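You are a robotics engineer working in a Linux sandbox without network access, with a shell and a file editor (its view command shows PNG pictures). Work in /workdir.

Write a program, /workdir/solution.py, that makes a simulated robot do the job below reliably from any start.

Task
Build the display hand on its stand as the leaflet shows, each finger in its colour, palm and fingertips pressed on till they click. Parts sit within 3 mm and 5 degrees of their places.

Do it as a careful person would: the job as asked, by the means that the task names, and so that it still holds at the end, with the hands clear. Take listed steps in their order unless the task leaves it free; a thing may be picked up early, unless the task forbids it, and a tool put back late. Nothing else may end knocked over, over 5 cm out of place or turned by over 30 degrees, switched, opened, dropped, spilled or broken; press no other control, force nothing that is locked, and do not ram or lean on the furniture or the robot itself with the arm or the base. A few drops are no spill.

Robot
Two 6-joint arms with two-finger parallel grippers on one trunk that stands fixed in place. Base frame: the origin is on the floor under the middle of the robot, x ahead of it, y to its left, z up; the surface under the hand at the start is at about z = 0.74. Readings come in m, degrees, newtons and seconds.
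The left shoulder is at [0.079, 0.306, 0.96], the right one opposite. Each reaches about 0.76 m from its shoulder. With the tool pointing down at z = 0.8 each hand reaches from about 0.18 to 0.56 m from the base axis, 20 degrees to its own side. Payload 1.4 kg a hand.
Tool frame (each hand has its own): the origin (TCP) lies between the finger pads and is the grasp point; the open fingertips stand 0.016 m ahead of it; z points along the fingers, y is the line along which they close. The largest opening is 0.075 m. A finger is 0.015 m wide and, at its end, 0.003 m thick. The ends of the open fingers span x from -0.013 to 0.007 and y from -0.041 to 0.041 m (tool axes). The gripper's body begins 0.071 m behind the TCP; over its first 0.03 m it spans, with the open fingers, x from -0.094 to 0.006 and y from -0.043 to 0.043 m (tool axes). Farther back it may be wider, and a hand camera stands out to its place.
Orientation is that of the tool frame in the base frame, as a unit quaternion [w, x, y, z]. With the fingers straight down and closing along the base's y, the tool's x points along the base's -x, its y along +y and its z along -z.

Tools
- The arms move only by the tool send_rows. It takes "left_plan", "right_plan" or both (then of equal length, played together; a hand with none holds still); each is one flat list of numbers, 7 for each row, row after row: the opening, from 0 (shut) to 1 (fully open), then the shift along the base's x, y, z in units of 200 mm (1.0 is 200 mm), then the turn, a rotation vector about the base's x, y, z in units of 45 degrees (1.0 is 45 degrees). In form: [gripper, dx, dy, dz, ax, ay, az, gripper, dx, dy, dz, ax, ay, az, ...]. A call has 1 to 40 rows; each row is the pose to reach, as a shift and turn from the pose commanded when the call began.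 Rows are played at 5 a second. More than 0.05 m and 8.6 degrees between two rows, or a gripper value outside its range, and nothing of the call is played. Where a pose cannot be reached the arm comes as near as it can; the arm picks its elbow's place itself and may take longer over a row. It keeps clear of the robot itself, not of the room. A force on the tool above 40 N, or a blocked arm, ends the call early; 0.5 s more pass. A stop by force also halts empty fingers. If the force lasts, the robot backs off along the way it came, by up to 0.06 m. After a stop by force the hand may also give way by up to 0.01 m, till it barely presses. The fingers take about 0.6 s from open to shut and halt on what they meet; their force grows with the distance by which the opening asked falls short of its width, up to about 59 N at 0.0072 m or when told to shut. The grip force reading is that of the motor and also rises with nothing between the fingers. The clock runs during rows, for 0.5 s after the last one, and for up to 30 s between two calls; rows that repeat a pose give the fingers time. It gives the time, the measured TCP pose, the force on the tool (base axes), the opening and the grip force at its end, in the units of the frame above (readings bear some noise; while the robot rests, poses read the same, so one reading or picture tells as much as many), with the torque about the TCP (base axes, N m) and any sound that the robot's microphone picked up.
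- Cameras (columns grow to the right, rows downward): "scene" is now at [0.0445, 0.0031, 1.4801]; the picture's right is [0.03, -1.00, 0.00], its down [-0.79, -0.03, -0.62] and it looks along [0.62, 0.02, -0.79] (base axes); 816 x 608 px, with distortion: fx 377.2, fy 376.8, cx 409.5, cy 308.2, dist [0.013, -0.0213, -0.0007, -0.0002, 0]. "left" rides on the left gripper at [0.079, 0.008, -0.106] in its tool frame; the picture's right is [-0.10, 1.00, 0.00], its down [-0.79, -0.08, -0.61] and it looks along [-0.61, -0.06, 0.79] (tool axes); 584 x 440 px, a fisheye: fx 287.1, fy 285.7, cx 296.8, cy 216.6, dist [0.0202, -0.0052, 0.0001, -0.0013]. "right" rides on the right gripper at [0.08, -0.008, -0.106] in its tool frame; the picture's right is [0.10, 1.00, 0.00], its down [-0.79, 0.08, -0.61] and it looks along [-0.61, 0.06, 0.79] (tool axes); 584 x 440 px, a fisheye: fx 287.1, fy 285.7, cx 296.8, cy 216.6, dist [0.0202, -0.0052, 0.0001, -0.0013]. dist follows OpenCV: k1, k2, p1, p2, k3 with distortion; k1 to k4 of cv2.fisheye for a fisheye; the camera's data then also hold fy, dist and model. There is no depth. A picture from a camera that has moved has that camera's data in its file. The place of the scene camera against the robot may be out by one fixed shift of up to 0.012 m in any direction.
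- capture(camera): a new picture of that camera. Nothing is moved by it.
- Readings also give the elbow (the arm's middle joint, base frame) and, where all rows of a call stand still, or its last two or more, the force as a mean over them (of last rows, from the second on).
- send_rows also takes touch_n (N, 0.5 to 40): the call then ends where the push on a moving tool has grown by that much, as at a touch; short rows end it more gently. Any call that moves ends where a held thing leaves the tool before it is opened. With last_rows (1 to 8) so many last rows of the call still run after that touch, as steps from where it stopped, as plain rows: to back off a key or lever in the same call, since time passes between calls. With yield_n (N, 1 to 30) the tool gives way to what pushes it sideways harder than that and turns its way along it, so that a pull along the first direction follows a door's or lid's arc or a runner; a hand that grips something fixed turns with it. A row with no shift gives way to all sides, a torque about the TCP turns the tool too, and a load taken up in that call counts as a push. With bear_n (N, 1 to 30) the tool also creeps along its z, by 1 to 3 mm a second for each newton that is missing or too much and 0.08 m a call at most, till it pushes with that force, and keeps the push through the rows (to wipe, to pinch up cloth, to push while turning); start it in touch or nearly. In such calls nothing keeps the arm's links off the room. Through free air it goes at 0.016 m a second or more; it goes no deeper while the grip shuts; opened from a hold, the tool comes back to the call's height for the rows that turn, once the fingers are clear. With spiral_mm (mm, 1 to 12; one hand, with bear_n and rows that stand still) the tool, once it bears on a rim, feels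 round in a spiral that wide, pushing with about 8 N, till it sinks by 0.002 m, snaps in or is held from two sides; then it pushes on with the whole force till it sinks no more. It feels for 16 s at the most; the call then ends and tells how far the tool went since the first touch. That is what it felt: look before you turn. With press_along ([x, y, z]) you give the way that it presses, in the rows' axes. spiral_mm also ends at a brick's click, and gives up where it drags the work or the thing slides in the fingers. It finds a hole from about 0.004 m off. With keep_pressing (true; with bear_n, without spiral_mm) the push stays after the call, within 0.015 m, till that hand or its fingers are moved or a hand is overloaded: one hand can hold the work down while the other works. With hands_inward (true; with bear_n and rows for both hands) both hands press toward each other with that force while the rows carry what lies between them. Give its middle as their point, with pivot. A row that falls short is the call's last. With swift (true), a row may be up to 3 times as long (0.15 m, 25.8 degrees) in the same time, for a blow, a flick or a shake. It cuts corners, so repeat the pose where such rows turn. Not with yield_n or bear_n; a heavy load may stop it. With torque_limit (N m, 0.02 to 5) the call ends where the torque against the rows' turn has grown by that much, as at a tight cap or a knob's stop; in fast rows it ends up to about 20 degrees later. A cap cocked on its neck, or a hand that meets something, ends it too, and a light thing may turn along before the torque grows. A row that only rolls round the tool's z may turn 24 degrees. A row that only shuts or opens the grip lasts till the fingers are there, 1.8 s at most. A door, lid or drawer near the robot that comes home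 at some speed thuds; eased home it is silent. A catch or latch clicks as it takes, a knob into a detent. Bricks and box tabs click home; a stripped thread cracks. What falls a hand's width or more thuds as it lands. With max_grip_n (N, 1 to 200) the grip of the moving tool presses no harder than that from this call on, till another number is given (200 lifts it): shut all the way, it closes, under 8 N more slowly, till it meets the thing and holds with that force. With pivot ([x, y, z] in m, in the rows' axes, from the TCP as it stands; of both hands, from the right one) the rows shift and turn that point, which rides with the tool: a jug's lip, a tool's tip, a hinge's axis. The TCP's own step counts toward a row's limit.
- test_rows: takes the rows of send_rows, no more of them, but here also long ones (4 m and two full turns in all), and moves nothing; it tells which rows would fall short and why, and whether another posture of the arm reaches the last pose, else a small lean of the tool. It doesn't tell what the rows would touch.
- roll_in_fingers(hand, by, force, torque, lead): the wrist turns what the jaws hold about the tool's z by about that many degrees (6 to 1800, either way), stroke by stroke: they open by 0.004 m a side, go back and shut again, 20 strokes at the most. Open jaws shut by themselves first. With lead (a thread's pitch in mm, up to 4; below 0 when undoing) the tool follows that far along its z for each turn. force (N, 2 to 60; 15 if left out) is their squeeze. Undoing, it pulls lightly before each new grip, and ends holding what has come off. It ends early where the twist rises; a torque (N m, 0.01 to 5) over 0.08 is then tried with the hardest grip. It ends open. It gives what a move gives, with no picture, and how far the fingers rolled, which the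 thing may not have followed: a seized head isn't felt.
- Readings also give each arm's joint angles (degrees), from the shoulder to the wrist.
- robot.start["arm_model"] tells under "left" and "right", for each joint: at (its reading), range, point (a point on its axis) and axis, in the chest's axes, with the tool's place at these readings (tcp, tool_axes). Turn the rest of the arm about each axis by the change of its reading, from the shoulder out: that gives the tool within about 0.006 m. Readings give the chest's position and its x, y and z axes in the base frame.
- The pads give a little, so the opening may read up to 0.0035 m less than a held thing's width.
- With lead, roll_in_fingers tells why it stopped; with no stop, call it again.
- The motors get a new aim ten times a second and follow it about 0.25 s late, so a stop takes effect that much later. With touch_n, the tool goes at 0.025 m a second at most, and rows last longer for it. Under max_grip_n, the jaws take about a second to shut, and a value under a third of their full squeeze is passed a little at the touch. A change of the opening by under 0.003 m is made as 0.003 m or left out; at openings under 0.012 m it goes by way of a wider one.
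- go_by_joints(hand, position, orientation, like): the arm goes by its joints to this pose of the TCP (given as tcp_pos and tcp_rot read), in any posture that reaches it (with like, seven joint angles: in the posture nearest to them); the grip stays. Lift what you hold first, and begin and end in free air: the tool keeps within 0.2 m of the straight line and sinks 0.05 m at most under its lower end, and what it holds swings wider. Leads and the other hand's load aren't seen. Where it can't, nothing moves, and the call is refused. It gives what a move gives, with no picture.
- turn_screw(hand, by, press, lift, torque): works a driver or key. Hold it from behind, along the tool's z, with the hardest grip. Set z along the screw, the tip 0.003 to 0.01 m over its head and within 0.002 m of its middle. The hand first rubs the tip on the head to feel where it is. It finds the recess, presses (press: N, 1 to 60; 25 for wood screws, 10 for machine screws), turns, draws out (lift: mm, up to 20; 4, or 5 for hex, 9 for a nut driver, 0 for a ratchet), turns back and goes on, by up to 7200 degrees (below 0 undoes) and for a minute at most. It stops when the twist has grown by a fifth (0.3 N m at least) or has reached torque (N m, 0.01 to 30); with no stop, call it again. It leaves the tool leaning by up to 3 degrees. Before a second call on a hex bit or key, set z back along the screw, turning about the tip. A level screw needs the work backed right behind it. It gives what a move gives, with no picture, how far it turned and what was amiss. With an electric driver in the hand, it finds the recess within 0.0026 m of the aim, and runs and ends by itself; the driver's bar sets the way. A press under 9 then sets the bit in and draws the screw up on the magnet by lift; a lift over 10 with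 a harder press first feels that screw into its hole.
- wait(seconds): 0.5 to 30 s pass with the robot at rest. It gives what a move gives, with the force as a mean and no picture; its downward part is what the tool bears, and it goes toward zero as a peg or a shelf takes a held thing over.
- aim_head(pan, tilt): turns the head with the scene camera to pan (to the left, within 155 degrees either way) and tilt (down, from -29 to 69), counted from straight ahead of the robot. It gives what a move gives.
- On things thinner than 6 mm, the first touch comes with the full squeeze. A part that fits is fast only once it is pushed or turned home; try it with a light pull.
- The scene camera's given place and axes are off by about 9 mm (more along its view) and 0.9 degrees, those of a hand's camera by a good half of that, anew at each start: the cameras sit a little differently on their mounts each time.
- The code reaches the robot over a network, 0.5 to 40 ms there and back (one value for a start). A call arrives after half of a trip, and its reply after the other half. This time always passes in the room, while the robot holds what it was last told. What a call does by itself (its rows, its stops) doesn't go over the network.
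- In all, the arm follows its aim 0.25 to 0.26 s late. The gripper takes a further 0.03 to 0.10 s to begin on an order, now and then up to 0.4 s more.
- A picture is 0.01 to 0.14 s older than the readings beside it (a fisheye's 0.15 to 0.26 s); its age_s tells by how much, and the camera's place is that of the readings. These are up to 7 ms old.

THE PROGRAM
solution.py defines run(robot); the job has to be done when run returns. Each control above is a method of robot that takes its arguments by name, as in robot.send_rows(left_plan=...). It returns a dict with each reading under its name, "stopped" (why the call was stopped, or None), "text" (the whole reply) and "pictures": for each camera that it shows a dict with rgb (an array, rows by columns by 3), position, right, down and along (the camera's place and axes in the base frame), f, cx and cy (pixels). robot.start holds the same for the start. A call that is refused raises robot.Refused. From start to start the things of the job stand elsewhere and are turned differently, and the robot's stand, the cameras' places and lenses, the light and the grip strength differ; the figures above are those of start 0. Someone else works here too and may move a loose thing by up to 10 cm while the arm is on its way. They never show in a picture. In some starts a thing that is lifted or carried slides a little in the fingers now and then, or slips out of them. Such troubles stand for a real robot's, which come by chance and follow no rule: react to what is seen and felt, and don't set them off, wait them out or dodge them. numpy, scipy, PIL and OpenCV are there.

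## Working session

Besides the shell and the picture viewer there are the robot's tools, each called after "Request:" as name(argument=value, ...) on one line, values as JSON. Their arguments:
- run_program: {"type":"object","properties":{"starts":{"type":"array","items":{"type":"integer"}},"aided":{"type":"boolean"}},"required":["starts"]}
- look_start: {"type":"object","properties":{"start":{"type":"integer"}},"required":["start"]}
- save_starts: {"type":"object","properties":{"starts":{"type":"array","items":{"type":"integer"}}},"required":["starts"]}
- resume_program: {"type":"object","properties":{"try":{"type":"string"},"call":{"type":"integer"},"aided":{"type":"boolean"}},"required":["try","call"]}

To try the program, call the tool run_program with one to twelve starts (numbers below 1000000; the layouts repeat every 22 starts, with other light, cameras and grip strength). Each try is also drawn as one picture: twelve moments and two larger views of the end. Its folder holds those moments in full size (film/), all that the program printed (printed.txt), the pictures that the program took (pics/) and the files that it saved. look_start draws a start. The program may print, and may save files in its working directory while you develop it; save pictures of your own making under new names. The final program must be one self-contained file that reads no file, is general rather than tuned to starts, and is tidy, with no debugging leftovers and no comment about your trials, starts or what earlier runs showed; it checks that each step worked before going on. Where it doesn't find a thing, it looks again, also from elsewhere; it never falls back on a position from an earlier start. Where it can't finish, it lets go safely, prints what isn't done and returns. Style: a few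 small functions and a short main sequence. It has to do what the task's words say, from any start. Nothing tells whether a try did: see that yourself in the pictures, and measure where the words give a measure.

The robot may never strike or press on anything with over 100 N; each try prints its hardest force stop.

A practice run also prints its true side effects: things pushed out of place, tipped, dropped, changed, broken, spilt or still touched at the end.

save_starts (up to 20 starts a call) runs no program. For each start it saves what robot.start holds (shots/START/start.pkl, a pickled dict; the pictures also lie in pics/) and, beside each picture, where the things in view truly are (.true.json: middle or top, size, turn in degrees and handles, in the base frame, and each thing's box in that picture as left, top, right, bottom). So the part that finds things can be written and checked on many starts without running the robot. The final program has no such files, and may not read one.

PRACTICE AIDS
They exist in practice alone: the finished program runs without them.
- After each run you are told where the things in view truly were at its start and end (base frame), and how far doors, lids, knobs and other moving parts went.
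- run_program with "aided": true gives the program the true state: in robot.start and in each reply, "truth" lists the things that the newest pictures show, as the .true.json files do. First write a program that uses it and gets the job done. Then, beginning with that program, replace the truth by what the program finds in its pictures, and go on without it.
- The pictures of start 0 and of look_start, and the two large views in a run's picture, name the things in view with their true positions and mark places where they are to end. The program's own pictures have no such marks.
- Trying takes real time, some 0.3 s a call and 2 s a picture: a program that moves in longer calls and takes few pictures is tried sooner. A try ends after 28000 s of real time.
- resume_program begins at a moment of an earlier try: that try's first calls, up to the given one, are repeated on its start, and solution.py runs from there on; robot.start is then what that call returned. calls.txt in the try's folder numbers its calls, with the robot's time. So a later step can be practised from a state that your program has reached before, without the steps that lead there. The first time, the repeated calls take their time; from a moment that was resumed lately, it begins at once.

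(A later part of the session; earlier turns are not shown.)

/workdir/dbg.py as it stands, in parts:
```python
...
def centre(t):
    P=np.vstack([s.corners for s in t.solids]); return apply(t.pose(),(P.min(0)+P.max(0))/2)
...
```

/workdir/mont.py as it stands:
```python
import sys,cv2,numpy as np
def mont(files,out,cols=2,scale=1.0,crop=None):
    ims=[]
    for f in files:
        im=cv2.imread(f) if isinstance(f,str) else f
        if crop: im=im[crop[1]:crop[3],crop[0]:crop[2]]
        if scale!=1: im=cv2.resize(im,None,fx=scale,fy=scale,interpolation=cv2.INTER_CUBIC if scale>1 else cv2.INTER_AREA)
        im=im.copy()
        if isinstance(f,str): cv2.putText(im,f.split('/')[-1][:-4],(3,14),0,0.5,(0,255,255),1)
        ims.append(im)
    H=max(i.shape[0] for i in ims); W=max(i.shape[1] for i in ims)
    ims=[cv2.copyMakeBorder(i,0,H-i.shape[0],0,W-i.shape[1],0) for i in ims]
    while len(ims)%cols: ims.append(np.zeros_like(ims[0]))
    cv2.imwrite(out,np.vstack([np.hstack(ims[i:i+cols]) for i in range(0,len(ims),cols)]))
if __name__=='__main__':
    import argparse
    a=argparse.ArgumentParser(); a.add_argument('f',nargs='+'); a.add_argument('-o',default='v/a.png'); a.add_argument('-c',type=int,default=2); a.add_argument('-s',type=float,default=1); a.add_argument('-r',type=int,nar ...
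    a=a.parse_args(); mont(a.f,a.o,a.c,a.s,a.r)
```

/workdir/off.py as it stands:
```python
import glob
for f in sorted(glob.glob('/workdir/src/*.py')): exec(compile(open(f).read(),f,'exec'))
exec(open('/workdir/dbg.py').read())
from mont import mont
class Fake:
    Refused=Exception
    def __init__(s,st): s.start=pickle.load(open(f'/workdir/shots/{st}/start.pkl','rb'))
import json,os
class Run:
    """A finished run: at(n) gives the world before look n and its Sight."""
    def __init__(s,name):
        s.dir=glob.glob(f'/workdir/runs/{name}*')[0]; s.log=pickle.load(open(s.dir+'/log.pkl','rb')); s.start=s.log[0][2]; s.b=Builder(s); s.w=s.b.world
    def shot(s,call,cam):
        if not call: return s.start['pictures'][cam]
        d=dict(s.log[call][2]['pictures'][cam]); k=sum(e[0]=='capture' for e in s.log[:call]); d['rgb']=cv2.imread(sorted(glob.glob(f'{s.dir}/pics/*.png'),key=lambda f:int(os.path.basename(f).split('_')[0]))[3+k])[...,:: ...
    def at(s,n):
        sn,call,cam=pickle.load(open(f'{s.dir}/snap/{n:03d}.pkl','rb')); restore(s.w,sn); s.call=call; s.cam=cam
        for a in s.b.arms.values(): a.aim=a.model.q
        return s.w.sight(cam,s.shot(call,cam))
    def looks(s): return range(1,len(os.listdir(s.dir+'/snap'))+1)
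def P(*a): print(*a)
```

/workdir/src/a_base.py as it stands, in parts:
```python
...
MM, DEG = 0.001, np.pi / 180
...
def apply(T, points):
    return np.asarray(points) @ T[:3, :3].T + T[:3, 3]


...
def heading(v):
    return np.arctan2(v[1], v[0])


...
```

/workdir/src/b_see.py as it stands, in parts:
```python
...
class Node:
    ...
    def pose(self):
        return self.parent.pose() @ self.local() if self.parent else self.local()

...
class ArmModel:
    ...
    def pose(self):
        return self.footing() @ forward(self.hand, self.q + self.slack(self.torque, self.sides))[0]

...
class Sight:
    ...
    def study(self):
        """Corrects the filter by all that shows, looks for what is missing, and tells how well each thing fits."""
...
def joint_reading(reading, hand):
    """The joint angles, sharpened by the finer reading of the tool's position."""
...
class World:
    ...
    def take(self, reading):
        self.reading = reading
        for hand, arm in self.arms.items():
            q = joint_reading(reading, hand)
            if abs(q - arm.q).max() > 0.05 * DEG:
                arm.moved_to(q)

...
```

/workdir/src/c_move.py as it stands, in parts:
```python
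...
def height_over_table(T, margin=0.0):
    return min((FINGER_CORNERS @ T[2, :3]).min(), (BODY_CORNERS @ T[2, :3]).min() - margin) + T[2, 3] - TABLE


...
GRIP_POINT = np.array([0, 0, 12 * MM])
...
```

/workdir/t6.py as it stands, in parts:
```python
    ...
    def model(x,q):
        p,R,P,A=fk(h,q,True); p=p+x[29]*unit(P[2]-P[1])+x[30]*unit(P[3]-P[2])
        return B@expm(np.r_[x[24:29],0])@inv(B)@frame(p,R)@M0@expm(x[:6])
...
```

```bash
cd /workdir && cat tips.sh; ./tips.sh 034_start16 'MOVE fingertip' | cut -c1-200 | tail -70
```

```text
#!/bin/bash
# tips.sh run [from]: compact log of the tips
awk -v F="${2:-MOVE fingertip.*seat}" '$0~F{on=1} on' $(ls -d /workdir/runs/$1*|head -1)/out.txt | sed 's/  */ /g; s/\[ /[/g; s/ \]/]/g' | grep -v 'heard' | grep -v '^ true' | awk '/^ look/{ printf " %s%s",$5,(index($0,"held")? substr($0,index($0,"held")+6,3):""); next} /dip|wiggle/{printf " %s",$0; next} /click/{printf " %s/%s",$2,$4; next} {print $0}' | cut -c1-${W:-220}
MOVE fingertip 4 l60 seat -62 cost 0.8 0.5 h 0 from [0.39 0.38] call 316
 l l took width 0.0164
 l.72 l.67 s.00 l.60 s.00  dip [1.01 0.12 -0.62]  wiggle [0.34 0.44 -1.83] True/9:7.5,17:4.9,R,17:0.8 in (0, 0) [1.06 -0.55 0.83] [3.7, -0.8, 0.8]
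 l SEATED fingertip 4 [0.03 -0.06 1.17] call 344
MOVE fingertip 2 r80 seat 36 cost 0.6 0.7 h 0 from [0.41 -0.21] call 344
 r r took width 0.0161
 r.53 r.53 s.00 r.60 s.00 r.51 s.00  dip [-1.42 4.59 -1.75]  wiggle [-1.79 7.17 -4.85] False/9:8.6,17:8.9 MISS (0, 0) [-1.19 9.79 8.89] [2.1, 0.1, 1.7]
 r.56 s.00 r.51 s.00 r.57 s.00  dip [-0.07 0.99 0.39]  wiggle [-1.49 3.42 -3.85] ! 401 stopped in row 15 (right hand): the arm was blocked; the commanded pose is now the measured one []
 ! 405 stopped in row 13 (right hand): the arm was blocked (hand on something outside); the commanded pose is now the measured one []
 ! 406 stopped in row 13 (right hand): the arm was blocked (hand on something outside); the commanded pose is now the measured one []
 True/9:7.2,17:6.5,R,17:6.6,22:6.4,28:4.2,R,22:-4.2,28:-8.0,33:-7.5 in (0, 0) [-0.66 4.86 -7.47] [-8.6, -8.4, 6.4]
 r SEATED fingertip 2 [-0. 0. -0.] call 410
MOVE fingertip 5 l90 seat -36 cost 0.4 0.9 h 0 from [0.54 0.27] call 410
 l l l NOT TAKEN width 0.0164
 NOW fingertip 5 [0.54 0.27 0.75] [0.99 -0.15 0.] 
MOVE fingertip 5 l90 seat -36 cost 0.4 0.9 h 0 from [0.54 0.27] call 424
 l l l NOT TAKEN width 0.0164
 NOW fingertip 5 [0.54 0.27 0.75] [0.99 -0.16 0.] 
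MOVE fingertip 3 r-90 stop[0.29 0.01]lying cost 0.3 3.9 h 0 from [0.39 -0.26] call 436
 r r took width 0.0167
 r.89 r NOW fingertip 3 [0.29 -0. 0.75] [-0.06 -1. 0.] 
MOVE fingertip 3 l70 seat -36 cost 0.6 0.6 h 0 from [0.29 -0.] call 454
 l l took width 0.0158
 l.52 l.61 s.00  dip [2.64 1.36 -0.27]  wiggle [1.5 0.13 -3.53] True/9:5.5,17:4.3,R,17:-0.4 in (0, 0) [0.97 1.02 -0.41] [0.6, -0.9, 3.0]
 l SEATED fingertip 3 [-0.13 0.1 1.02] call 481
MOVE fingertip 1 r110 stop[0.36 -0.01]lying cost 0.6 4.4 h 0 from [0.54 -0.03] call 481
 r r r NOT TAKEN width 0.0167
 NOW fingertip 1 [0.54 -0.03 0.75] [0.89 0.46 0.] 
MOVE fingertip 5 l130 stop[0.29 0.01]lying cost 0.8 4.6 h 0 from [0.54 0.27] call 495
 l l took width 0.0167
 l.74 l NOW fingertip 5 [0.29 -0. 0.75] [-0.02 -1. 0.] 
MOVE fingertip 5 l70 seat 12 cost 0.6 0.6 h 0 from [0.29 -0.] call 511
 l l took width 0.0158
 l.00 l.00 s.48 l.00 s.53  dip [1.46 1.64 -1.6]  wiggle [1.16 0.72 -3.86] ! 546 stopped in row 12 (left hand): the arm was blocked; the commanded pose is now the measured one []
 ! 550 stopped in row 11 (left hand): the arm was blocked (hand on something outside); the commanded pose is now the measured one []
 ! 551 stopped in row 11 (left hand): the arm was blocked (hand on something outside); the commanded pose is now the measured one []
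 ! 552 stopped in row 11 (left hand): the arm was blocked (hand on something outside); the commanded pose is now the measured one []
 False/9:6.8,17:6.0,R,17:5.0,22:4.8,28:4.6,R,22:3.1,28:2.8,33:1.6,R,28:-6.7,33:-6.4,33:-6.3,R MISS (0, 0) [-0.66 3.35 -8.72] [-2.9, 2.6, 3.5]
 l.00 s.00 l.00 s.00 l.00 s.00  dip [-2.58 -1.28 -15.28] ! 583 stopped in row 10 (left hand): the arm was blocked (hand on something outside); the commanded pose is now the measured one []
 ! 588 stopped in row 11 (left hand): the arm was blocked (hand on something outside); the commanded pose is now the measured one []
 ! 589 stopped in row 11 (left hand): the arm was blocked (hand on something outside); the commanded pose is now the measured one []
 ! 593 stopped in row 11 (left hand): the arm was blocked (hand on something outside); the commanded pose is now the measured one []
 ! 594 stopped in row 10 (left hand): the arm was blocked (hand on something outside); the commanded pose is now the measured one []
 ! 595 stopped in row 10 (left hand): the arm was blocked (hand on something outside); the commanded pose is now the measured one []
 False/9:-5.5,17:-5.7,R,17:-9.5,22:-9.1,28:-8.8,R,22:-9.0,28:-8.4,33:-8.3,R,28:-17.6,33:-17.9,33:-17.4,R MISS (0, 0) [-5.72 -4. -25.65] [-3.2, 1.6, 2.1]
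 l.00 s.00 l.00 s.00 l.00 s.00  dip [-4.34 16.92 -25.27] False/9:-20.4,17:-20.6,R,17:-21.8 MISS (0, 2.5) [-4.43 9.78 -21.77] [-0.4, 1.0, 7.5]
 l.00 s.00 l.00 s.00 l.00 s.00  dip [2.53 7.55 -27.91] False/9:-24.7 MISS (0, -2.5) [3.71 -21.97 -24.65] [0.2, -4.9, 2.7]
 l.00 s.00 l.00 s.00 l.00 s.00  dip [-8.78 4.21 -30.15] False/9:-23.6,17:-23.9,R,17:-27.4 MISS (2.5, 0) [-9.33 -1.04 -27.39] [-8.4, 1.5, 9.6]
 l.00 s.00 l.00 s.00 l.00 s.00  dip [-11.08 0.31 -31.29] False/9:-23.9,17:-24.2,R,17:-25.6 MISS (-2.5, 0) [-7.91 -10.89 -25.64] [-1.6, -2.1, 4.8]
 ! 715 stopped in row 22 (left hand): the arm was blocked (hand on something outside); the commanded pose is now the measured one []
 l.00 NOW fingertip 5 [0.3 -0.01 0.75] [0. 0. 1.] lost
 OVERVIEW ['fingertip 1', 'fingertip 5']
 s OVERVIEW ['stand']
 s l l l l r r r r OVERVIEW ['stand']
 sEND ['fingertip 1', 'fingertip 5']
real 1865 in calls 1254 calls 743 looks 189
```

```bash
cd /workdir && cat t52.py; sed -n '/MOVE fingertip 2 r80/,/MOVE fingertip 5 l90/p' runs/034_start16/out.txt | cut -c1-170 | head -40
```

```text
exec(open('off.py').read())
R=Run(sys.argv[1]); a,b=map(int,sys.argv[2:4])
for n in R.looks():
    sn,call,cam=pickle.load(open(f'{R.dir}/snap/{n:03d}.pkl','rb'))
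    if not a<=call<=b: continue
    s=R.at(n); s.study(); t=next((t for t in R.w.things.values() if isinstance(t.parent,ArmModel)),None)
    if not t: continue
    tr=[x for x in R.log[R.call][2].get('truth',[]) if x['name']=='fingertip' and np.linalg.norm(x['centre']-centre(t))<.02]
    L=inverse(t.parent.pose())@t.pose(); Pm=inverse(R.w.things['palm'].pose())
    print(n,call,cam[0],'c',centre(t)*1000,'tilt %.1f'%(np.arccos(t.pose()[2,2].clip(-1,1))/DEG),'grip at',apply(inverse(L),GRIP_POINT)/MM,'toolz',Pm[:3,:3]@t.parent.pose()[:3,2],'|',*[(np.array(x['centre'])*1000,x['tilt']) for x in tr])
MOVE fingertip 2 r80 seat 36 cost 0.6 0.7 h 0 from [ 0.41 -0.21] call 344
  look 102 call 347 r 2 min 0.86 d 2.3 0.45
  look 103 call 349 r 2 min 0.65 d 0.1 0.01
  took width 0.0161
  look 104 call 359 r 11 min 0.53 d 0.9 0.18 held 0.53 d[-0.48  0.32 -0.98] [ 0.04 -0.89 -0.08]
  look 105 call 361 r 12 min 0.51 d 1.0 0.12 held 0.53 d[ 0.05 -0.05  0.01] [ 0.1  -0.66 -0.33]
  look 106 call 362 s 7 min 0.47 d 0.0 0.00 held 0.00 d[-0. -0. -0.] [ 0. -0.  0.]
  look 107 call 364 r 12 min 0.58 d 0.7 0.11 held 0.60 d[ 0.14  0.02 -0.17] [-0.02  0.3   0.03]
  look 108 call 365 s 6 min 0.67 d 0.0 0.00 held 0.00 d[-0. -0. -0.] [-0. -0.  0.]
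  look 109 call 371 r 12 min 0.51 d 1.2 0.11 held 0.51 d[-0.04 -0.03  0.13] [ 0.02 -0.65 -0.13]
  look 110 call 372 s 6 min 0.49 d 0.0 0.00 held 0.00 d[-0. -0.  0.] [-0. -0.  0.]
   dip [-1.42  4.59 -1.75]
   wiggle [-1.79  7.17 -4.85]
   click False pushes 9:8.6,17:8.9
  MISS (0, 0) [-1.19  9.79  8.89] [2.1, 0.1, 1.7]
  look 111 call 384 r 12 min 0.56 d 1.7 0.22 held 0.56 d[ 0.03 -0.03  0.  ] [ 0.04 -0.26 -0.19]
  look 112 call 385 s 7 min 0.49 d 0.0 0.00 held 0.00 d[-0. -0. -0.] [-0. -0.  0.]
  look 113 call 387 r 12 min 0.51 d 1.9 0.28 held 0.51 d[ 0.04  0.01 -0.03] [-0.03 -0.05  0.08]
  look 114 call 388 s 7 min 0.47 d 0.0 0.00 held 0.00 d[-0. -0. -0.] [-0. -0.  0.]
  look 115 call 390 r 12 min 0.55 d 0.6 0.08 held 0.57 d[ 0.03  0.03 -0.1 ] [-0.01  0.04  0.08]
  look 116 call 391 s 6 min 0.68 d 0.0 0.00 held 0.00 d[-0. -0. -0.] [-0. -0.  0.]
   dip [-0.07  0.99  0.39]
   wiggle [-1.49  3.42 -3.85]
  ! 401 stopped in row 15 (right hand): the arm was blocked; the commanded pose is now the measured one []
  ! 405 stopped in row 13 (right hand): the arm was blocked (hand on something outside); the commanded pose is now the measured one []
  ! 406 stopped in row 13 (right hand): the arm was blocked (hand on something outside); the commanded pose is now the measured one []
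  ! 407 stopped in row 12 (right hand): the arm was blocked (hand on something outside); the commanded pose is now the measured one ['heard: snap']
   click True pushes 9:7.2,17:6.5,R,17:6.6,22:6.4,28:4.2,R,22:-4.2,28:-8.0,33:-7.5
  in (0, 0) [-0.66  4.86 -7.47] [-8.6, -8.4, 6.4]
  look 117 call 410 r 5 min 0.55 d 2.6 0.36
  SEATED fingertip 2 [-0.  0. -0.] call 410
   true fingertip 2 [492. 193. 873.] yaw 145.0 tilt 1 z [863. 884.] | est-true [ 36.51 -88.03  40.08] tilt 0.0
MOVE fingertip 5 l90 seat -36 cost 0.4 0.9 h 0 from [0.54 0.27] call 410
```

View /workdir/runs/034_start16/film.png

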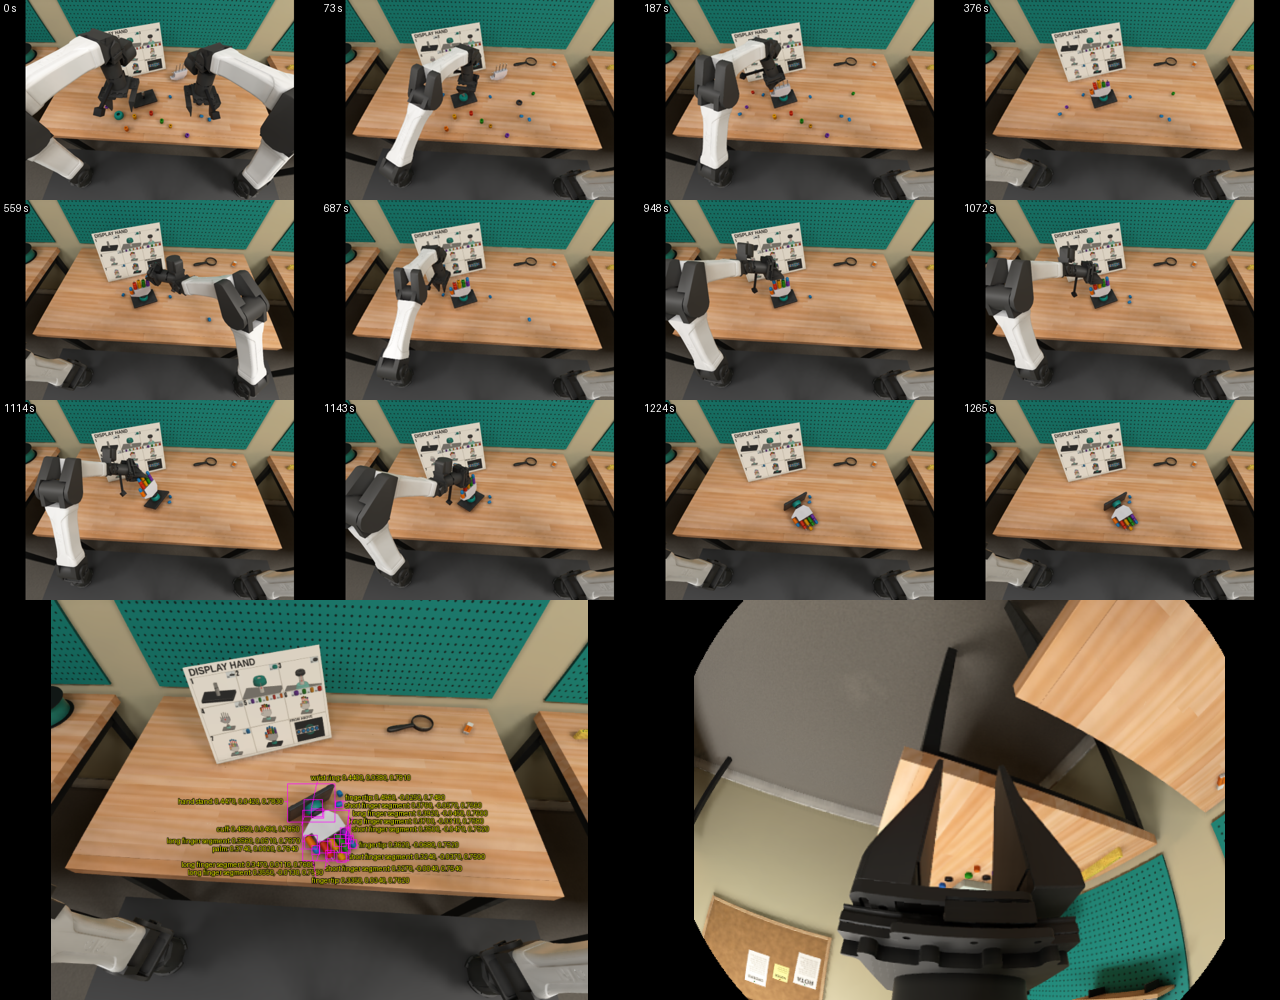

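```bash
cd /workdir && export OMP_NUM_THREADS=1; python3 t52.py 034_start16 350 392 & python3 t52.py 034_start16 511 620 > /tmp/b.txt; wait; cat /tmp/b.txt; sed -n '/MOVE fingertip 5 l70/,/MISS/p' runs/034_start16/out.txt | cut -c1-150 | head -24; cat t37.py
```

```text
104 359 r c [521.64 105.74 941.84] tilt 10.5 grip at [ 1.95 -0.63  8.16] toolz [-0.69  0.71 -0.18] |
105 361 r c [524.48 107.28 928.63] tilt 1.1 grip at [ 2.05 -0.62  8.17] toolz [-0.66  0.71 -0.26] |
106 362 s c [524.46 107.31 928.61] tilt 1.1 grip at [ 2.05 -0.62  8.17] toolz [-0.66  0.71 -0.26] |
107 364 r c [529.07 104.43 926.63] tilt 2.1 grip at [ 2.21 -0.61  8.27] toolz [-0.63  0.73 -0.27] |
108 365 s c [529.07 104.44 926.6 ] tilt 2.1 grip at [ 2.21 -0.61  8.27] toolz [-0.63  0.73 -0.27] |
109 371 r c [525.51 107.61 928.61] tilt 20.1 grip at [ 2.16 -0.61  8.23] toolz [-0.62  0.73 -0.28] |
110 372 s c [525.52 107.63 928.58] tilt 20.1 grip at [ 2.16 -0.61  8.23] toolz [-0.62  0.73 -0.28] |
111 384 r c [523.52 107.79 931.1 ] tilt 0.8 grip at [ 2.2  -0.6   8.24] toolz [-0.66  0.7  -0.27] |
112 385 s c [523.52 107.8  931.08] tilt 0.8 grip at [ 2.2  -0.6   8.24] toolz [-0.66  0.7  -0.27] |
113 387 r c [530.49 103.95 930.72] tilt 2.3 grip at [ 2.25 -0.6   8.27] toolz [-0.62  0.73 -0.27] |
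114 388 s c [530.5  103.95 930.7 ] tilt 2.3 grip at [ 2.25 -0.6   8.27] toolz [-0.62  0.73 -0.27] |
115 390 r c [528.58 104.68 929.34] tilt 2.3 grip at [ 2.36 -0.62  8.28] toolz [-0.63  0.73 -0.27] |
116 391 s c [528.61 104.67 929.33] tilt 2.3 grip at [ 2.36 -0.62  8.28] toolz [-0.63  0.73 -0.27] |
143 524 l c [517.36 126.54 947.67] tilt 14.1 grip at [ 1.3   0.37 11.02] toolz [ 0.94 -0.01 -0.35] | (array([519., 123., 946.]), 2)
144 526 l c [519.83 126.62 937.14] tilt 0.5 grip at [ 1.3   0.37 11.02] toolz [ 0.93 -0.01 -0.37] | (array([521., 123., 936.]), 14)
145 527 s c [519.71 126.4  935.44] tilt 0.3 grip at [ 0.6   0.73 12.65] toolz [ 0.93 -0.01 -0.37] | (array([521., 123., 936.]), 14)
146 529 l c [520.27 127.44 935.26] tilt 0.2 grip at [ 0.63  0.72 12.63] toolz [ 0.93 -0.   -0.38] | (array([522., 124., 935.]), 14)
147 530 s c [520.36 127.37 935.14] tilt 1.4 grip at [ 0.38  0.73 12.73] toolz [ 0.93 -0.   -0.38] | (array([522., 124., 935.]), 14)
148 558 l c [519.7  131.21 915.46] tilt 4.5 grip at [ 0.5   0.92 13.46] toolz [ 0.9   0.01 -0.43] | (array([525., 125., 930.]), 17)
149 559 s c [519.64 131.15 915.54] tilt 4.6 grip at [ 0.57  0.9  13.35] toolz [ 0.9   0.01 -0.43] | (array([525., 125., 930.]), 17)
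150 565 l c [520.99 129.95 916.  ] tilt 5.1 grip at [ 0.58  0.9  13.36] toolz [ 0.91 -0.01 -0.41] | (array([527., 126., 931.]), 23)
151 566 s c [520.98 129.86 916.1 ] tilt 5.0 grip at [ 0.63  0.9  13.34] toolz [ 0.91 -0.01 -0.41] | (array([527., 126., 931.]), 23)
152 569 l c [520.7  129.93 917.53] tilt 6.2 grip at [ 0.61  0.87 13.23] toolz [ 0.91 -0.02 -0.41] | (array([527., 126., 931.]), 26)
153 570 s c [520.6  129.82 917.51] tilt 6.3 grip at [ 0.64  0.85 13.15] toolz [ 0.91 -0.02 -0.41] | (array([527., 126., 931.]), 26)
154 601 l c [513.86 137.43 901.33] tilt 7.3 grip at [ 0.63  0.86 13.15] toolz [ 0.89 -0.01 -0.46] |
155 602 s c [512.95 135.97 900.84] tilt 7.4 grip at [ 0.63  0.85 13.15] toolz [ 0.89 -0.03 -0.46] |
156 608 l c [516.1  133.77 900.86] tilt 7.2 grip at [ 0.63  0.86 13.16] toolz [ 0.9  -0.09 -0.43] |
157 609 s c [516.46 134.41 901.41] tilt 7.1 grip at [ 0.62  0.86 13.16] toolz [ 0.9  -0.09 -0.42] |
158 615 l c [523.45 134.52 903.37] tilt 10.9 grip at [ 0.63  0.86 13.17] toolz [ 0.89 -0.1  -0.44] |
159 616 s c [523.72 135.44 903.76] tilt 11.0 grip at [ 0.61  0.86 13.18] toolz [ 0.89 -0.1  -0.44] |
MOVE fingertip 5 l70 seat 12 cost 0.6 0.6 h 0 from [ 0.29 -0.  ] call 511
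  look 141 call 513 l 1 min 0.86 d 0.6 0.09
  look 142 call 515 l 1 min 0.72 d 0.7 0.07
  took width 0.0158
  look 143 call 524 l 1 min 0.55 d 0.9 0.19 held 0.00 d[0. 0. 0.] [0. 0. 0.]
  look 144 call 526 l 1 min 0.63 d 0.6 0.10 held 0.00 d[0. 0. 0.] [0. 0. 0.]
  look 145 call 527 s 7 min 0.47 d 0.0 0.00 held 0.48 d[ 1.26 -0.03  1.41] [ 0.01 -0.8  -0.04]
  look 146 call 529 l 1 min 0.68 d 0.2 0.03 held 0.00 d[-0.01  0.   -0.03] [-0.    0.01  0.  ]
  look 147 call 530 s 6 min 0.53 d 0.0 0.00 held 0.53 d[ 0.1  -0.01  0.01] [ 0.03  1.24 -0.04]
   dip [ 1.46  1.64 -1.6 ]
   wiggle [ 1.16  0.72 -3.86]
  ! 546 stopped in row 12 (left hand): the arm was blocked; the commanded pose is now the measured one []
  ! 550 stopped in row 11 (left hand): the arm was blocked (hand on something outside); the commanded pose is now the measured one []
  ! 551 stopped in row 11 (left hand): the arm was blocked (hand on something outside); the commanded pose is now the measured one []
  ! 552 stopped in row 11 (left hand): the arm was blocked (hand on something outside); the commanded pose is now the measured one []
   click False pushes 9:6.8,17:6.0,R,17:5.0,22:4.8,28:4.6,R,22:3.1,28:2.8,33:1.6,R,28:-6.7,33:-6.4,33:-6.3,R
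  MISS (0, 0) [-0.66  3.35 -8.72] [-2.9, 2.6, 3.5]
from off import *
r=Run(sys.argv[1]); ims=[]; half=int(os.environ.get('H',70)); sc=float(os.environ.get('S',3))
for n in map(int,sys.argv[2:]):
    s=r.at(n); s.study(); arm=r.w.arms.get(r.cam)
    c=s.picture.pixels(apply(inverse(s.camera.pose())@arm.pose(),GRIP_POINT+np.array([0,0,.004]))).astype(int)
    im=cv2.resize(np.clip(s.picture.rgb[...,::-1]**.75*255,0,255).astype(np.uint8),None,fx=sc,fy=sc,interpolation=cv2.INTER_CUBIC)
    so=s.solids_in_view()
    for t in s.things:
        if t.known:
            X,uv,nn,sh=s.contour(t,s.relative(t)[0],so if t.parent is not arm else [])
            for u in uv: cv2.circle(im,tuple(map(int,np.round((u+.5)*sc-.5))),1,(0,0,255) if t.parent is arm else (0,255,255) if t in s.fits else (255,0,255),-1)
    a=np.maximum((c-half)*sc,0).astype(int); im=im[a[1]:a[1]+int(2*half*sc),a[0]:a[0]+int(2*half*sc)]
    im=cv2.copyMakeBorder(im,0,int(2*half*sc)-im.shape[0],0,int(2*half*sc)-im.shape[1],0); cv2.putText(im,str(n),(3,15),0,.5,(255,255,255),1); ims.append(im)
C=int(os.environ.get('C',4))
while len(ims)%C: ims.append(ims[0]*0)
cv2.imwrite('v/a.png',np.vstack([np.hstack(ims[i:i+C]) for i in range(0,len(ims),C)]))
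```

```bash
cd /workdir && export OMP_NUM_THREADS=1; cat > t55.py <<'E'
from off import *
r=Run(sys.argv[1]); w=r.w; t=w.things[sys.argv[2]]
for n in map(int,sys.argv[3:]):
    s=r.at(n); s.study(); tr=[x for x in r.log[r.call][2].get('truth') or [] if np.linalg.norm(centre(t)-x['centre'])<.02]
    ax=t.pose()[:3,2]
    print(n,r.cam,'fit %.2f'%s.fits.get(t,0),centre(t)*1000,'yaw %.0f tilt %.0f'%(heading(ax)/DEG,np.arccos(ax[2].clip(-1,1))/DEG),[(x['name'],x['centre'],x['yaw'],x['tilt']) for x in tr])
E
python3 t55.py 034_start16 'fingertip 5' 139 140 141 142 143 144 & H=80 S=2.4 python3 t37.py 034_start16 141 142 143 144 146 148 104 105; wait
```

```text
139 left fit 0.74 [290.61  -0.93 792.11] yaw -89 tilt 89 [('fingertip', [0.293, -0.004, 0.792], 1.0, 90)]
140 left fit 0.91 [293.05  -3.41 748.87] yaw -91 tilt 90 [('fingertip', [0.296, -0.006, 0.748], -11.0, 93)]
141 left fit 0.86 [292.97  -2.63 748.87] yaw -91 tilt 90 [('fingertip', [0.296, -0.006, 0.748], -11.0, 93)]
142 left fit 0.72 [293.17  -2.38 748.88] yaw -91 tilt 90 [('fingertip', [0.296, -0.006, 0.748], -11.0, 93)]
143 left fit 0.00 [517.36 126.54 947.67] yaw -164 tilt 14 [('fingertip', [0.519, 0.123, 0.946], 92.0, 2)]
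144 left fit 0.00 [519.83 126.62 937.14] yaw -80 tilt 0 [('fingertip', [0.521, 0.123, 0.936], 98.0, 14)]
```

View /workdir/v/a.png

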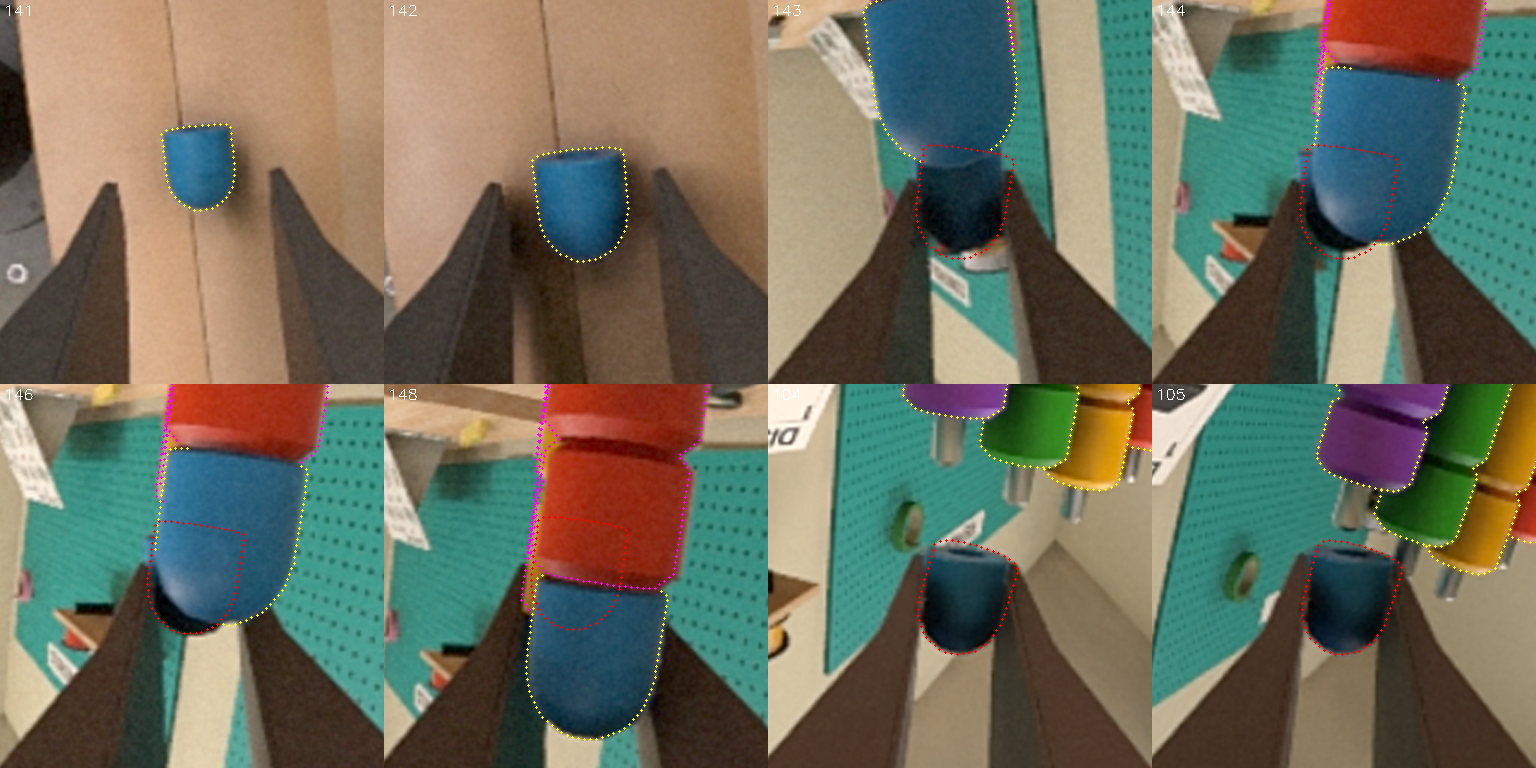

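```bash
cd /workdir && export OMP_NUM_THREADS=1; cat > t56.py <<'E'
from off import *
r=Run(sys.argv[1]); h=sys.argv[2]
for n in range(int(sys.argv[3]),int(sys.argv[4])+1):
    k,kw,x=r.log[n]
    if k=='capture': print(n,'look'); continue
    q=joint_reading(x,h); print(n,q/DEG,np.array(x[h+'_tcp_pos'])*1000,x[h+'_width'],x[h+'_wrist_force'],len(kw.get(h+'_plan',[]))//7)
E
python3 t56.py 034_start16 left 512 526; python3 t56.py 034_start16 right 346 360
```

```text
512 [-61.29  61.71  57.73  77.32 -10.3   27.  ] [290.8 -18.6 804.3] 0.0304 [-0.6, 2.4, -0.5] 11
513 look
514 [-61.23  65.6   60.48  70.78 -10.29  26.9 ] [290.1 -16.7 760.7] 0.0304 [-1.7, 2.4, 1.7] 5
515 look
516 [-61.28  66.2   58.42  72.32 -10.81  27.  ] [292.8 -19.1 764.8] 0.0304 [-0.6, 1.8, -0.2] 2
517 [-60.01  66.73  57.6   72.68  -8.59  23.7 ] [292.2 -17.7 762. ] 0.0304 [-1.7, 2.0, 0.8] 2
518 [-60.03  67.02  57.18  72.76  -9.69  19.8 ] [292.4 -17.6 761.9] 0.0304 [1.1, -2.1, -0.2] 2
519 [-60.    67.57  56.41  73.27 -10.69  15.9 ] [292.3 -16.9 761.5] 0.0304 [-1.4, 2.8, 0.6] 2
520 [-59.98  68.01  55.69  73.88 -11.41  13.2 ] [292.2 -16.4 761.8] 0.0304 [-1.0, 3.0, 0.5] 2
521 [-59.97  68.01  55.66  73.75 -11.32  12.91] [292.2 -17.1 761.5] 0.0158 [-1.2, 0.7, 0.3] 2
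522 [-59.81  64.98  52.37  80.68 -11.5   13.  ] [293.7 -16.4 802.3] 0.0158 [-0.1, -0.8, -1.3] 5
523 [ -5.79  20.78 108.43  -2.08  54.91  31.99] [514.4 130.6 954.9] 0.0158 [-2.0, -0.4, 0.7] 21
524 look
525 [ -5.19  24.32 104.77   0.38  54.38  19.11] [517.8 131.1 944.6] 0.0158 [-2.3, 0.1, -0.2] 4
526 look
346 [  1.62  24.11 121.75  26.26 -12.2   98.21] [ 410.1 -212.3  807.6] 0.0313 [0.8, -0.7, -0.2] 14
347 look
348 [  1.19  30.79 123.92  18.82 -11.9   97.9 ] [ 404.  -215.9  765.4] 0.0313 [-0.4, 0.4, 2.1] 5
349 look
350 [  1.18  30.72 123.81  19.   -12.99  99.3 ] [ 405.2 -213.2  767.6] 0.0313 [1.3, 0.3, 1.2] 2
351 [  0.99  30.71 123.85  18.87 -12.99  98.11] [ 404.9 -214.2  767.5] 0.0313 [-0.2, 0.4, -0.2] 2
352 [  0.77  30.83 123.93  17.52 -13.28  98.  ] [ 409.3 -214.7  767.8] 0.0313 [0.7, 0.6, 0.2] 2
353 [  0.53  31.03 124.19  17.29 -13.5   94.5 ] [ 405.3 -215.3  765.9] 0.0313 [-0.6, 0.8, 0.2] 2
354 [ -0.52  31.21 124.19  17.39 -15.79  94.5 ] [ 405.4 -215.7  768.2] 0.0313 [-0.6, -1.2, 0.3] 2
355 [ -0.52  31.2  124.47  16.88 -15.99  94.5 ] [ 405.4 -215.2  767.9] 0.0161 [1.1, 0.6, 0.2] 2
356 [ -0.56  24.11 123.37  25.78 -16.01  94.4 ] [ 400.4 -215.2  806.9] 0.0161 [0.2, 0.0, -0.8] 5
357 [ 30.46  24.3  105.07 -37.01 -33.28   3.19] [ 500.4   67.2 1039. ] 0.0158 [-0.4, -0.7, 2.6] 24
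358 [ 32.97  34.42 103.37 -43.31 -35.08  -4.41] [501.3  96.9 976.3] 0.0158 [1.8, 1.0, -0.9] 7
359 look
360 [ 34.62  34.5  101.44 -36.22 -31.69 -16.4 ] [505.8 101.1 964.2] 0.0158 [-1.6, -1.7, -0.4] 3
```

```bash
cd /workdir && export OMP_NUM_THREADS=1; cat > t57.py <<'E'
from off import *
r=Run(sys.argv[1]); w=r.w; n=int(sys.argv[2]); t=w.things[sys.argv[3]]; s=r.at(n); s.study(); h=r.cam; arm=r.b.arms[h]
pt=apply(t.pose(),np.array([0,0,.010]))
for c in range(r.call,r.call+int(sys.argv[4])):
    k,kw,x=r.log[c]; q0=arm.model.q; w.take(x); pl=np.reshape(kw.get(h+'_plan',[0]*7),(-1,7))[-1]
    print(c,'cmd',pl[1:4]*200,pl[4:]*45,'dq',(arm.model.q-q0)/DEG,'miss',(pt-apply(arm.pose(),GRIP_POINT))/MM,'over table %.1f'%(height_over_table(arm.pose())/MM))
E
python3 t57.py 034_start16 142 'fingertip 5' 7; python3 t57.py 034_start16 103 'fingertip 2' 7;  sed -n '/MOVE fingertip 5 l90/,/MOVE fingertip 3 r/p' runs/034_start16/out.txt | cut -c1-150 | head -20
```

```text
MOVE fingertip 5 l90 seat -36 cost 0.4 0.9 h 0 from [0.54 0.27] call 410
  look 118 call 414 l 4 min 0.66 d 1.3 0.22
  look 119 call 416 l 3 min 0.63 d 0.5 0.11
  look 120 call 424 l 4 min 0.46 d 0.9 0.20
  NOT TAKEN width 0.0164
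  NOW fingertip 5 [0.54 0.27 0.75] [ 0.99 -0.15  0.  ] 
   true fingertip 5 [537. 271. 749.] yaw -9.0 tilt 90 z [740. 758.] | est-true [-1.38  2.42 -0.17] tilt 90.0
MOVE fingertip 5 l90 seat -36 cost 0.4 0.9 h 0 from [0.54 0.27] call 424
  look 121 call 426 l 4 min 0.64 d 1.6 0.38
  look 122 call 428 l 3 min 0.57 d 1.1 0.26
  look 123 call 436 l 4 min 0.52 d 1.8 0.31
  NOT TAKEN width 0.0164
  NOW fingertip 5 [0.54 0.27 0.75] [ 0.99 -0.16  0.  ] 
   true fingertip 5 [537. 271. 749.] yaw -9.0 tilt 90 z [740. 758.] | est-true [-1.32  2.53 -0.17] tilt 90.0
MOVE fingertip 3 r-90 stop[0.29 0.01]lying cost 0.3 3.9 h 0 from [ 0.39 -0.26] call 436Traceback (most recent call last):
  File "/workdir/t57.py", line 5, in <module>
    k,kw,x=r.log[c]; q0=arm.model.q; w.take(x); pl=np.reshape(kw.get(h+'_plan',[0]*7),(-1,7))[-1]
                                     ~~~~~~^^^
  File "/workdir/src/b_see.py", line 605, in take
    q = joint_reading(reading, hand)
  File "/workdir/src/b_see.py", line 574, in joint_reading
    q = np.radians(np.delete(reading[hand + "_joint angles"], 2) - (0, 0, 0, 0, 90, 0)) * (sign, 1, 1, 1, sign, sign)
                             ~~~~~~~^^^^^^^^^^^^^^^^^^^^^^^^
KeyError: 'left_joint angles'
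Traceback (most recent call last):
  File "/workdir/t57.py", line 5, in <module>
    k,kw,x=r.log[c]; q0=arm.model.q; w.take(x); pl=np.reshape(kw.get(h+'_plan',[0]*7),(-1,7))[-1]
                                     ~~~~~~^^^
  File "/workdir/src/b_see.py", line 605, in take
    q = joint_reading(reading, hand)
  File "/workdir/src/b_see.py", line 574, in joint_reading
    q = np.radians(np.delete(reading[hand + "_joint angles"], 2) - (0, 0, 0, 0, 90, 0)) * (sign, 1, 1, 1, sign, sign)
                             ~~~~~~~^^^^^^^^^^^^^^^^^^^^^^^^
KeyError: 'left_joint angles'
```

```bash
cd /workdir && export OMP_NUM_THREADS=1; sed -i 's/for c in range(r.call,r.call+int/for c in range(r.call+1,r.call+int/; s/k,kw,x=r.log\[c\]; q0/k,kw,x=r.log[c]\n    if k=="capture": break\n    q0/' t57.py; python3 t57.py 034_start16 142 'fingertip 5' 7; python3 t57.py 034_start16 103 'fingertip 2' 7; python3 t57.py 034_start16 119 'fingertip 5' 7; python3 t57.py 034_start16 122 'fingertip 5' 7
```

```text
516 cmd [ 3.41 -3.64  6.96] [ 0.03 -0.39 -0.22] dq [-0.05  0.6  -2.07  1.54 -0.52  0.1 ] miss [-2.06  2.93 -1.58] over table 4.6
517 cmd [-1.62  1.99 -3.18] [-1.12  1.08  5.48] dq [ 1.27  0.54 -0.82  0.36  2.22 -3.3 ] miss [0.09 2.39 1.04] over table 2.0
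518 cmd [1.36 0.86 0.05] [ 0.93 -2.63  3.16] dq [-0.02  0.29 -0.42  0.08 -1.1  -3.9 ] miss [-0.37  1.96  1.08] over table 1.9
519 cmd [ 0.08 -0.03 -0.36] [ 0.51 -2.22  3.29] dq [ 0.03  0.55 -0.76  0.51 -1.01 -3.9 ] miss [-0.38  1.06  1.34] over table 1.5
520 cmd [ 0.1  -0.06 -0.57] [ 0.43 -1.64  2.53] dq [ 0.02  0.44 -0.72  0.61 -0.71 -2.7 ] miss [-0.38  0.36  1.  ] over table 1.8
521 cmd [0. 0. 0.] [0. 0. 0.] dq [ 0.02 -0.   -0.03 -0.13  0.09 -0.3 ] miss [-0.34  1.03  1.3 ] over table 1.5
350 cmd [2.92 4.56 7.91] [ 1.63 -0.67 -1.74] dq [-0.01 -0.07 -0.11  0.19 -1.09  1.4 ] miss [ 1.97 -1.85  1.21] over table 2.4
351 cmd [ 0.88 -1.49 -0.69] [-0.03 -0.48  1.3 ] dq [-0.19 -0.01  0.04 -0.14 -0.   -1.19] miss [ 2.3  -1.18  1.24] over table 2.4
352 cmd [ 0.86 -1.07 -1.78] [ 0.12 -0.46 -0.25] dq [-0.22  0.12  0.08 -1.35 -0.29 -0.11] miss [-2.48 -0.84  1.5 ] over table 2.1
353 cmd [-4.1  -0.29 -1.85] [-0.3  -0.58  3.22] dq [-0.24  0.2   0.26 -0.23 -0.22 -3.5 ] miss [ 1.51 -0.1   3.01] over table 0.6
354 cmd [-0.69  0.8   2.17] [ 2.73  0.2  -0.66] dq [-1.05  0.18 -0.    0.11 -2.28 -0.  ] miss [ 1.09 -0.71  0.61] over table 2.8
355 cmd [0. 0. 0.] [0. 0. 0.] dq [-0.   -0.    0.27 -0.52 -0.2   0.  ] miss [ 1.01 -1.22  1.01] over table 2.4
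417 cmd [ 5.32 -0.54 10.48] [-0.25 -0.52 -1.6 ] dq [ 0.01  0.68 -3.21  2.31 -0.    1.1 ] miss [-2.22 -0.37 -3.32] over table 8.1
418 cmd [ -6.3   -0.93 -14.77] [-0.01  1.96  0.75] dq [-0.06  1.48 -0.91  0.4  -0.01 -0.3 ] miss [ 0.31 -0.36  4.93] over table -0.3
419 cmd [ 1.01 -1.02  1.1 ] [-0.08 -0.09  0.34] dq [-0.05  0.38 -0.81  0.52  0.02 -0.2 ] miss [-0.08 -0.07  4.64] over table 0.0
420 cmd [ 0.75 -0.73  0.78] [-0.05 -0.02  0.08] dq [ 0.    0.66 -1.29  0.84 -0.   -0.  ] miss [-0.37 -0.09  4.69] over table -0.1
421 cmd [ 0.55 -0.54  0.45] [-0.03  0.07  0.18] dq [-0.06 -0.03  0.   -0.07 -0.12 -0.6 ] miss [-0.76  0.27  4.54] over table 0.1
422 cmd [0. 0. 0.] [0. 0. 0.] dq [0. 0. 0. 0. 0. 0.] miss [-0.76  0.27  4.54] over table 0.1
429 cmd [5.92 0.31 8.2 ] [-0.23 -0.82 -1.19] dq [-0.01  0.5  -2.57  1.34  0.    0.9 ] miss [-1.73 -0.04 -1.59] over table 6.4
430 cmd [ -4.33   0.27 -10.76] [ 0.    1.38 -0.05] dq [ 0.05  1.16 -0.83  0.39  0.12  0.2 ] miss [-0.04 -0.13  4.42] over table 0.3
431 cmd [ 0.86 -0.26  0.64] [-0.12 -0.07  0.22] dq [0. 0. 0. 0. 0. 0.] miss [-0.04 -0.13  4.42] over table 0.3
432 cmd [ 0.5  -0.22  0.39] [-0.07 -0.04  0.21] dq [-0.02  0.42 -0.8   0.58 -0.03  0.01] miss [-0.03 -0.11  4.51] over table 0.2
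433 cmd [ 0.29 -0.2   0.2 ] [-0.02  0.05  0.17] dq [-0.04  0.5  -0.98  0.63 -0.09 -0.4 ] miss [-0.3   0.07  4.55] over table 0.1
434 cmd [0. 0. 0.] [0. 0. 0.] dq [0. 0. 0. 0. 0. 0.] miss [-0.3   0.07  4.55] over table 0.1
```

```bash
cd /workdir && export OMP_NUM_THREADS=1; cat t19.py; sed -n 1,75p src/a_base.py
```

```text
exec(open('off.py').read())
log=pickle.load(open(glob.glob(f'runs/{sys.argv[1]}*')[0]+'/log.pkl','rb')); h=sys.argv[2]; cmd=forward(h,joint_reading(log[0][2],h))[0]; a,b=map(int,sys.argv[3:5]); q0=None
for k,(n,kw,r) in enumerate(log):
    if n!='send_rows' or h+'_plan' not in kw: continue
    row=np.array(kw[h+'_plan'][-6:]); cmd=frame(cmd[:3,3]+row[:3]*.2,turn(*row[3:]*45*DEG)@cmd[:3,:3]); q=joint_reading(r,h); T,Pn,A=forward(h,q); qc=joints_for(h,cmd)
    if a<=k<=b:
        if q0 is None: q0=q; p0=T[:3,3]; print(q/DEG,'levers z',np.cross(A,T[:3,3]-Pn)[:,2])
        print(k,'dq',(q-q0)/DEG,'gap',(qc-q)/DEG,'dp',(T[:3,3]-p0)/MM,r[h+'_wrist_force'],r[h+'_ft_torque'],r[h+'_width'],[l for l in r['text'].split('\n') if 'heard' in l])
"""Builds the display hand on its stand: cuff, wrist ring, palm, long and short segments, fingertips.

One Kalman filter holds the poses of all parts together with the errors of both arms and their
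cameras, and is fed with the parts' outlines in every picture. Grips are chosen by inverse
kinematics and a clearance model; a part that can't go straight to its place is set down in between.
"""
import itertools
from functools import partial
from typing import NamedTuple

import cv2
import numpy as np
from scipy.spatial import ConvexHull, cKDTree
from scipy.spatial.transform import Rotation

MM, DEG = 0.001, np.pi / 180
TABLE = 0.74
UP = np.array([0, 0, 1.0])
SIDE = {"left": 1, "right": -1}


# ---------------------------------------------------------------- geometry

def unit(v):
    return v / np.linalg.norm(v, axis=-1, keepdims=True)


def turn(x=0.0, y=0.0, z=0.0):
    """The rotation matrix of a rotation vector."""
    return cv2.Rodrigues(np.array([x, y, z], float))[0]


def frame(p=(0, 0, 0), R=np.eye(3)):
    T = np.eye(4)
    T[:3, :3], T[:3, 3] = R, p
    return T


def inverse(T):
    return frame(-T[:3, :3].T @ T[:3, 3], T[:3, :3].T)


def apply(T, points):
    return np.asarray(points) @ T[:3, :3].T + T[:3, 3]


def rotvec(R):
    return Rotation.from_matrix(R[:3, :3]).as_rotvec()


def adjoint(T):
    A = np.zeros((6, 6))
    A[:3, :3] = A[3:, 3:] = T[:3, :3]
    A[:3, 3:] = np.cross(T[:3, 3], T[:3, :3].T).T
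    return A


def heading(v):
    return np.arctan2(v[1], v[0])


def wrap(angle, period=2 * np.pi):
    return (angle + period / 2) % period - period / 2


# ---------------------------------------------------------------- arm kinematics

UPPER_ARM, FOREARM, WRIST = 0.264, np.array([-0.06, 0, 0.245]), 0.0739
WRIST_TO_TCP = np.array([0.044, 0, 0.1663])
LOWEST, HIGHEST = np.radians([-140, -88, 14, -88, -88, -118]), np.radians([140, 118, 175, 88, 88, 118])


def shoulder(hand):
    return np.array([0.06, 0.3 * SIDE[hand], 0.96])
```

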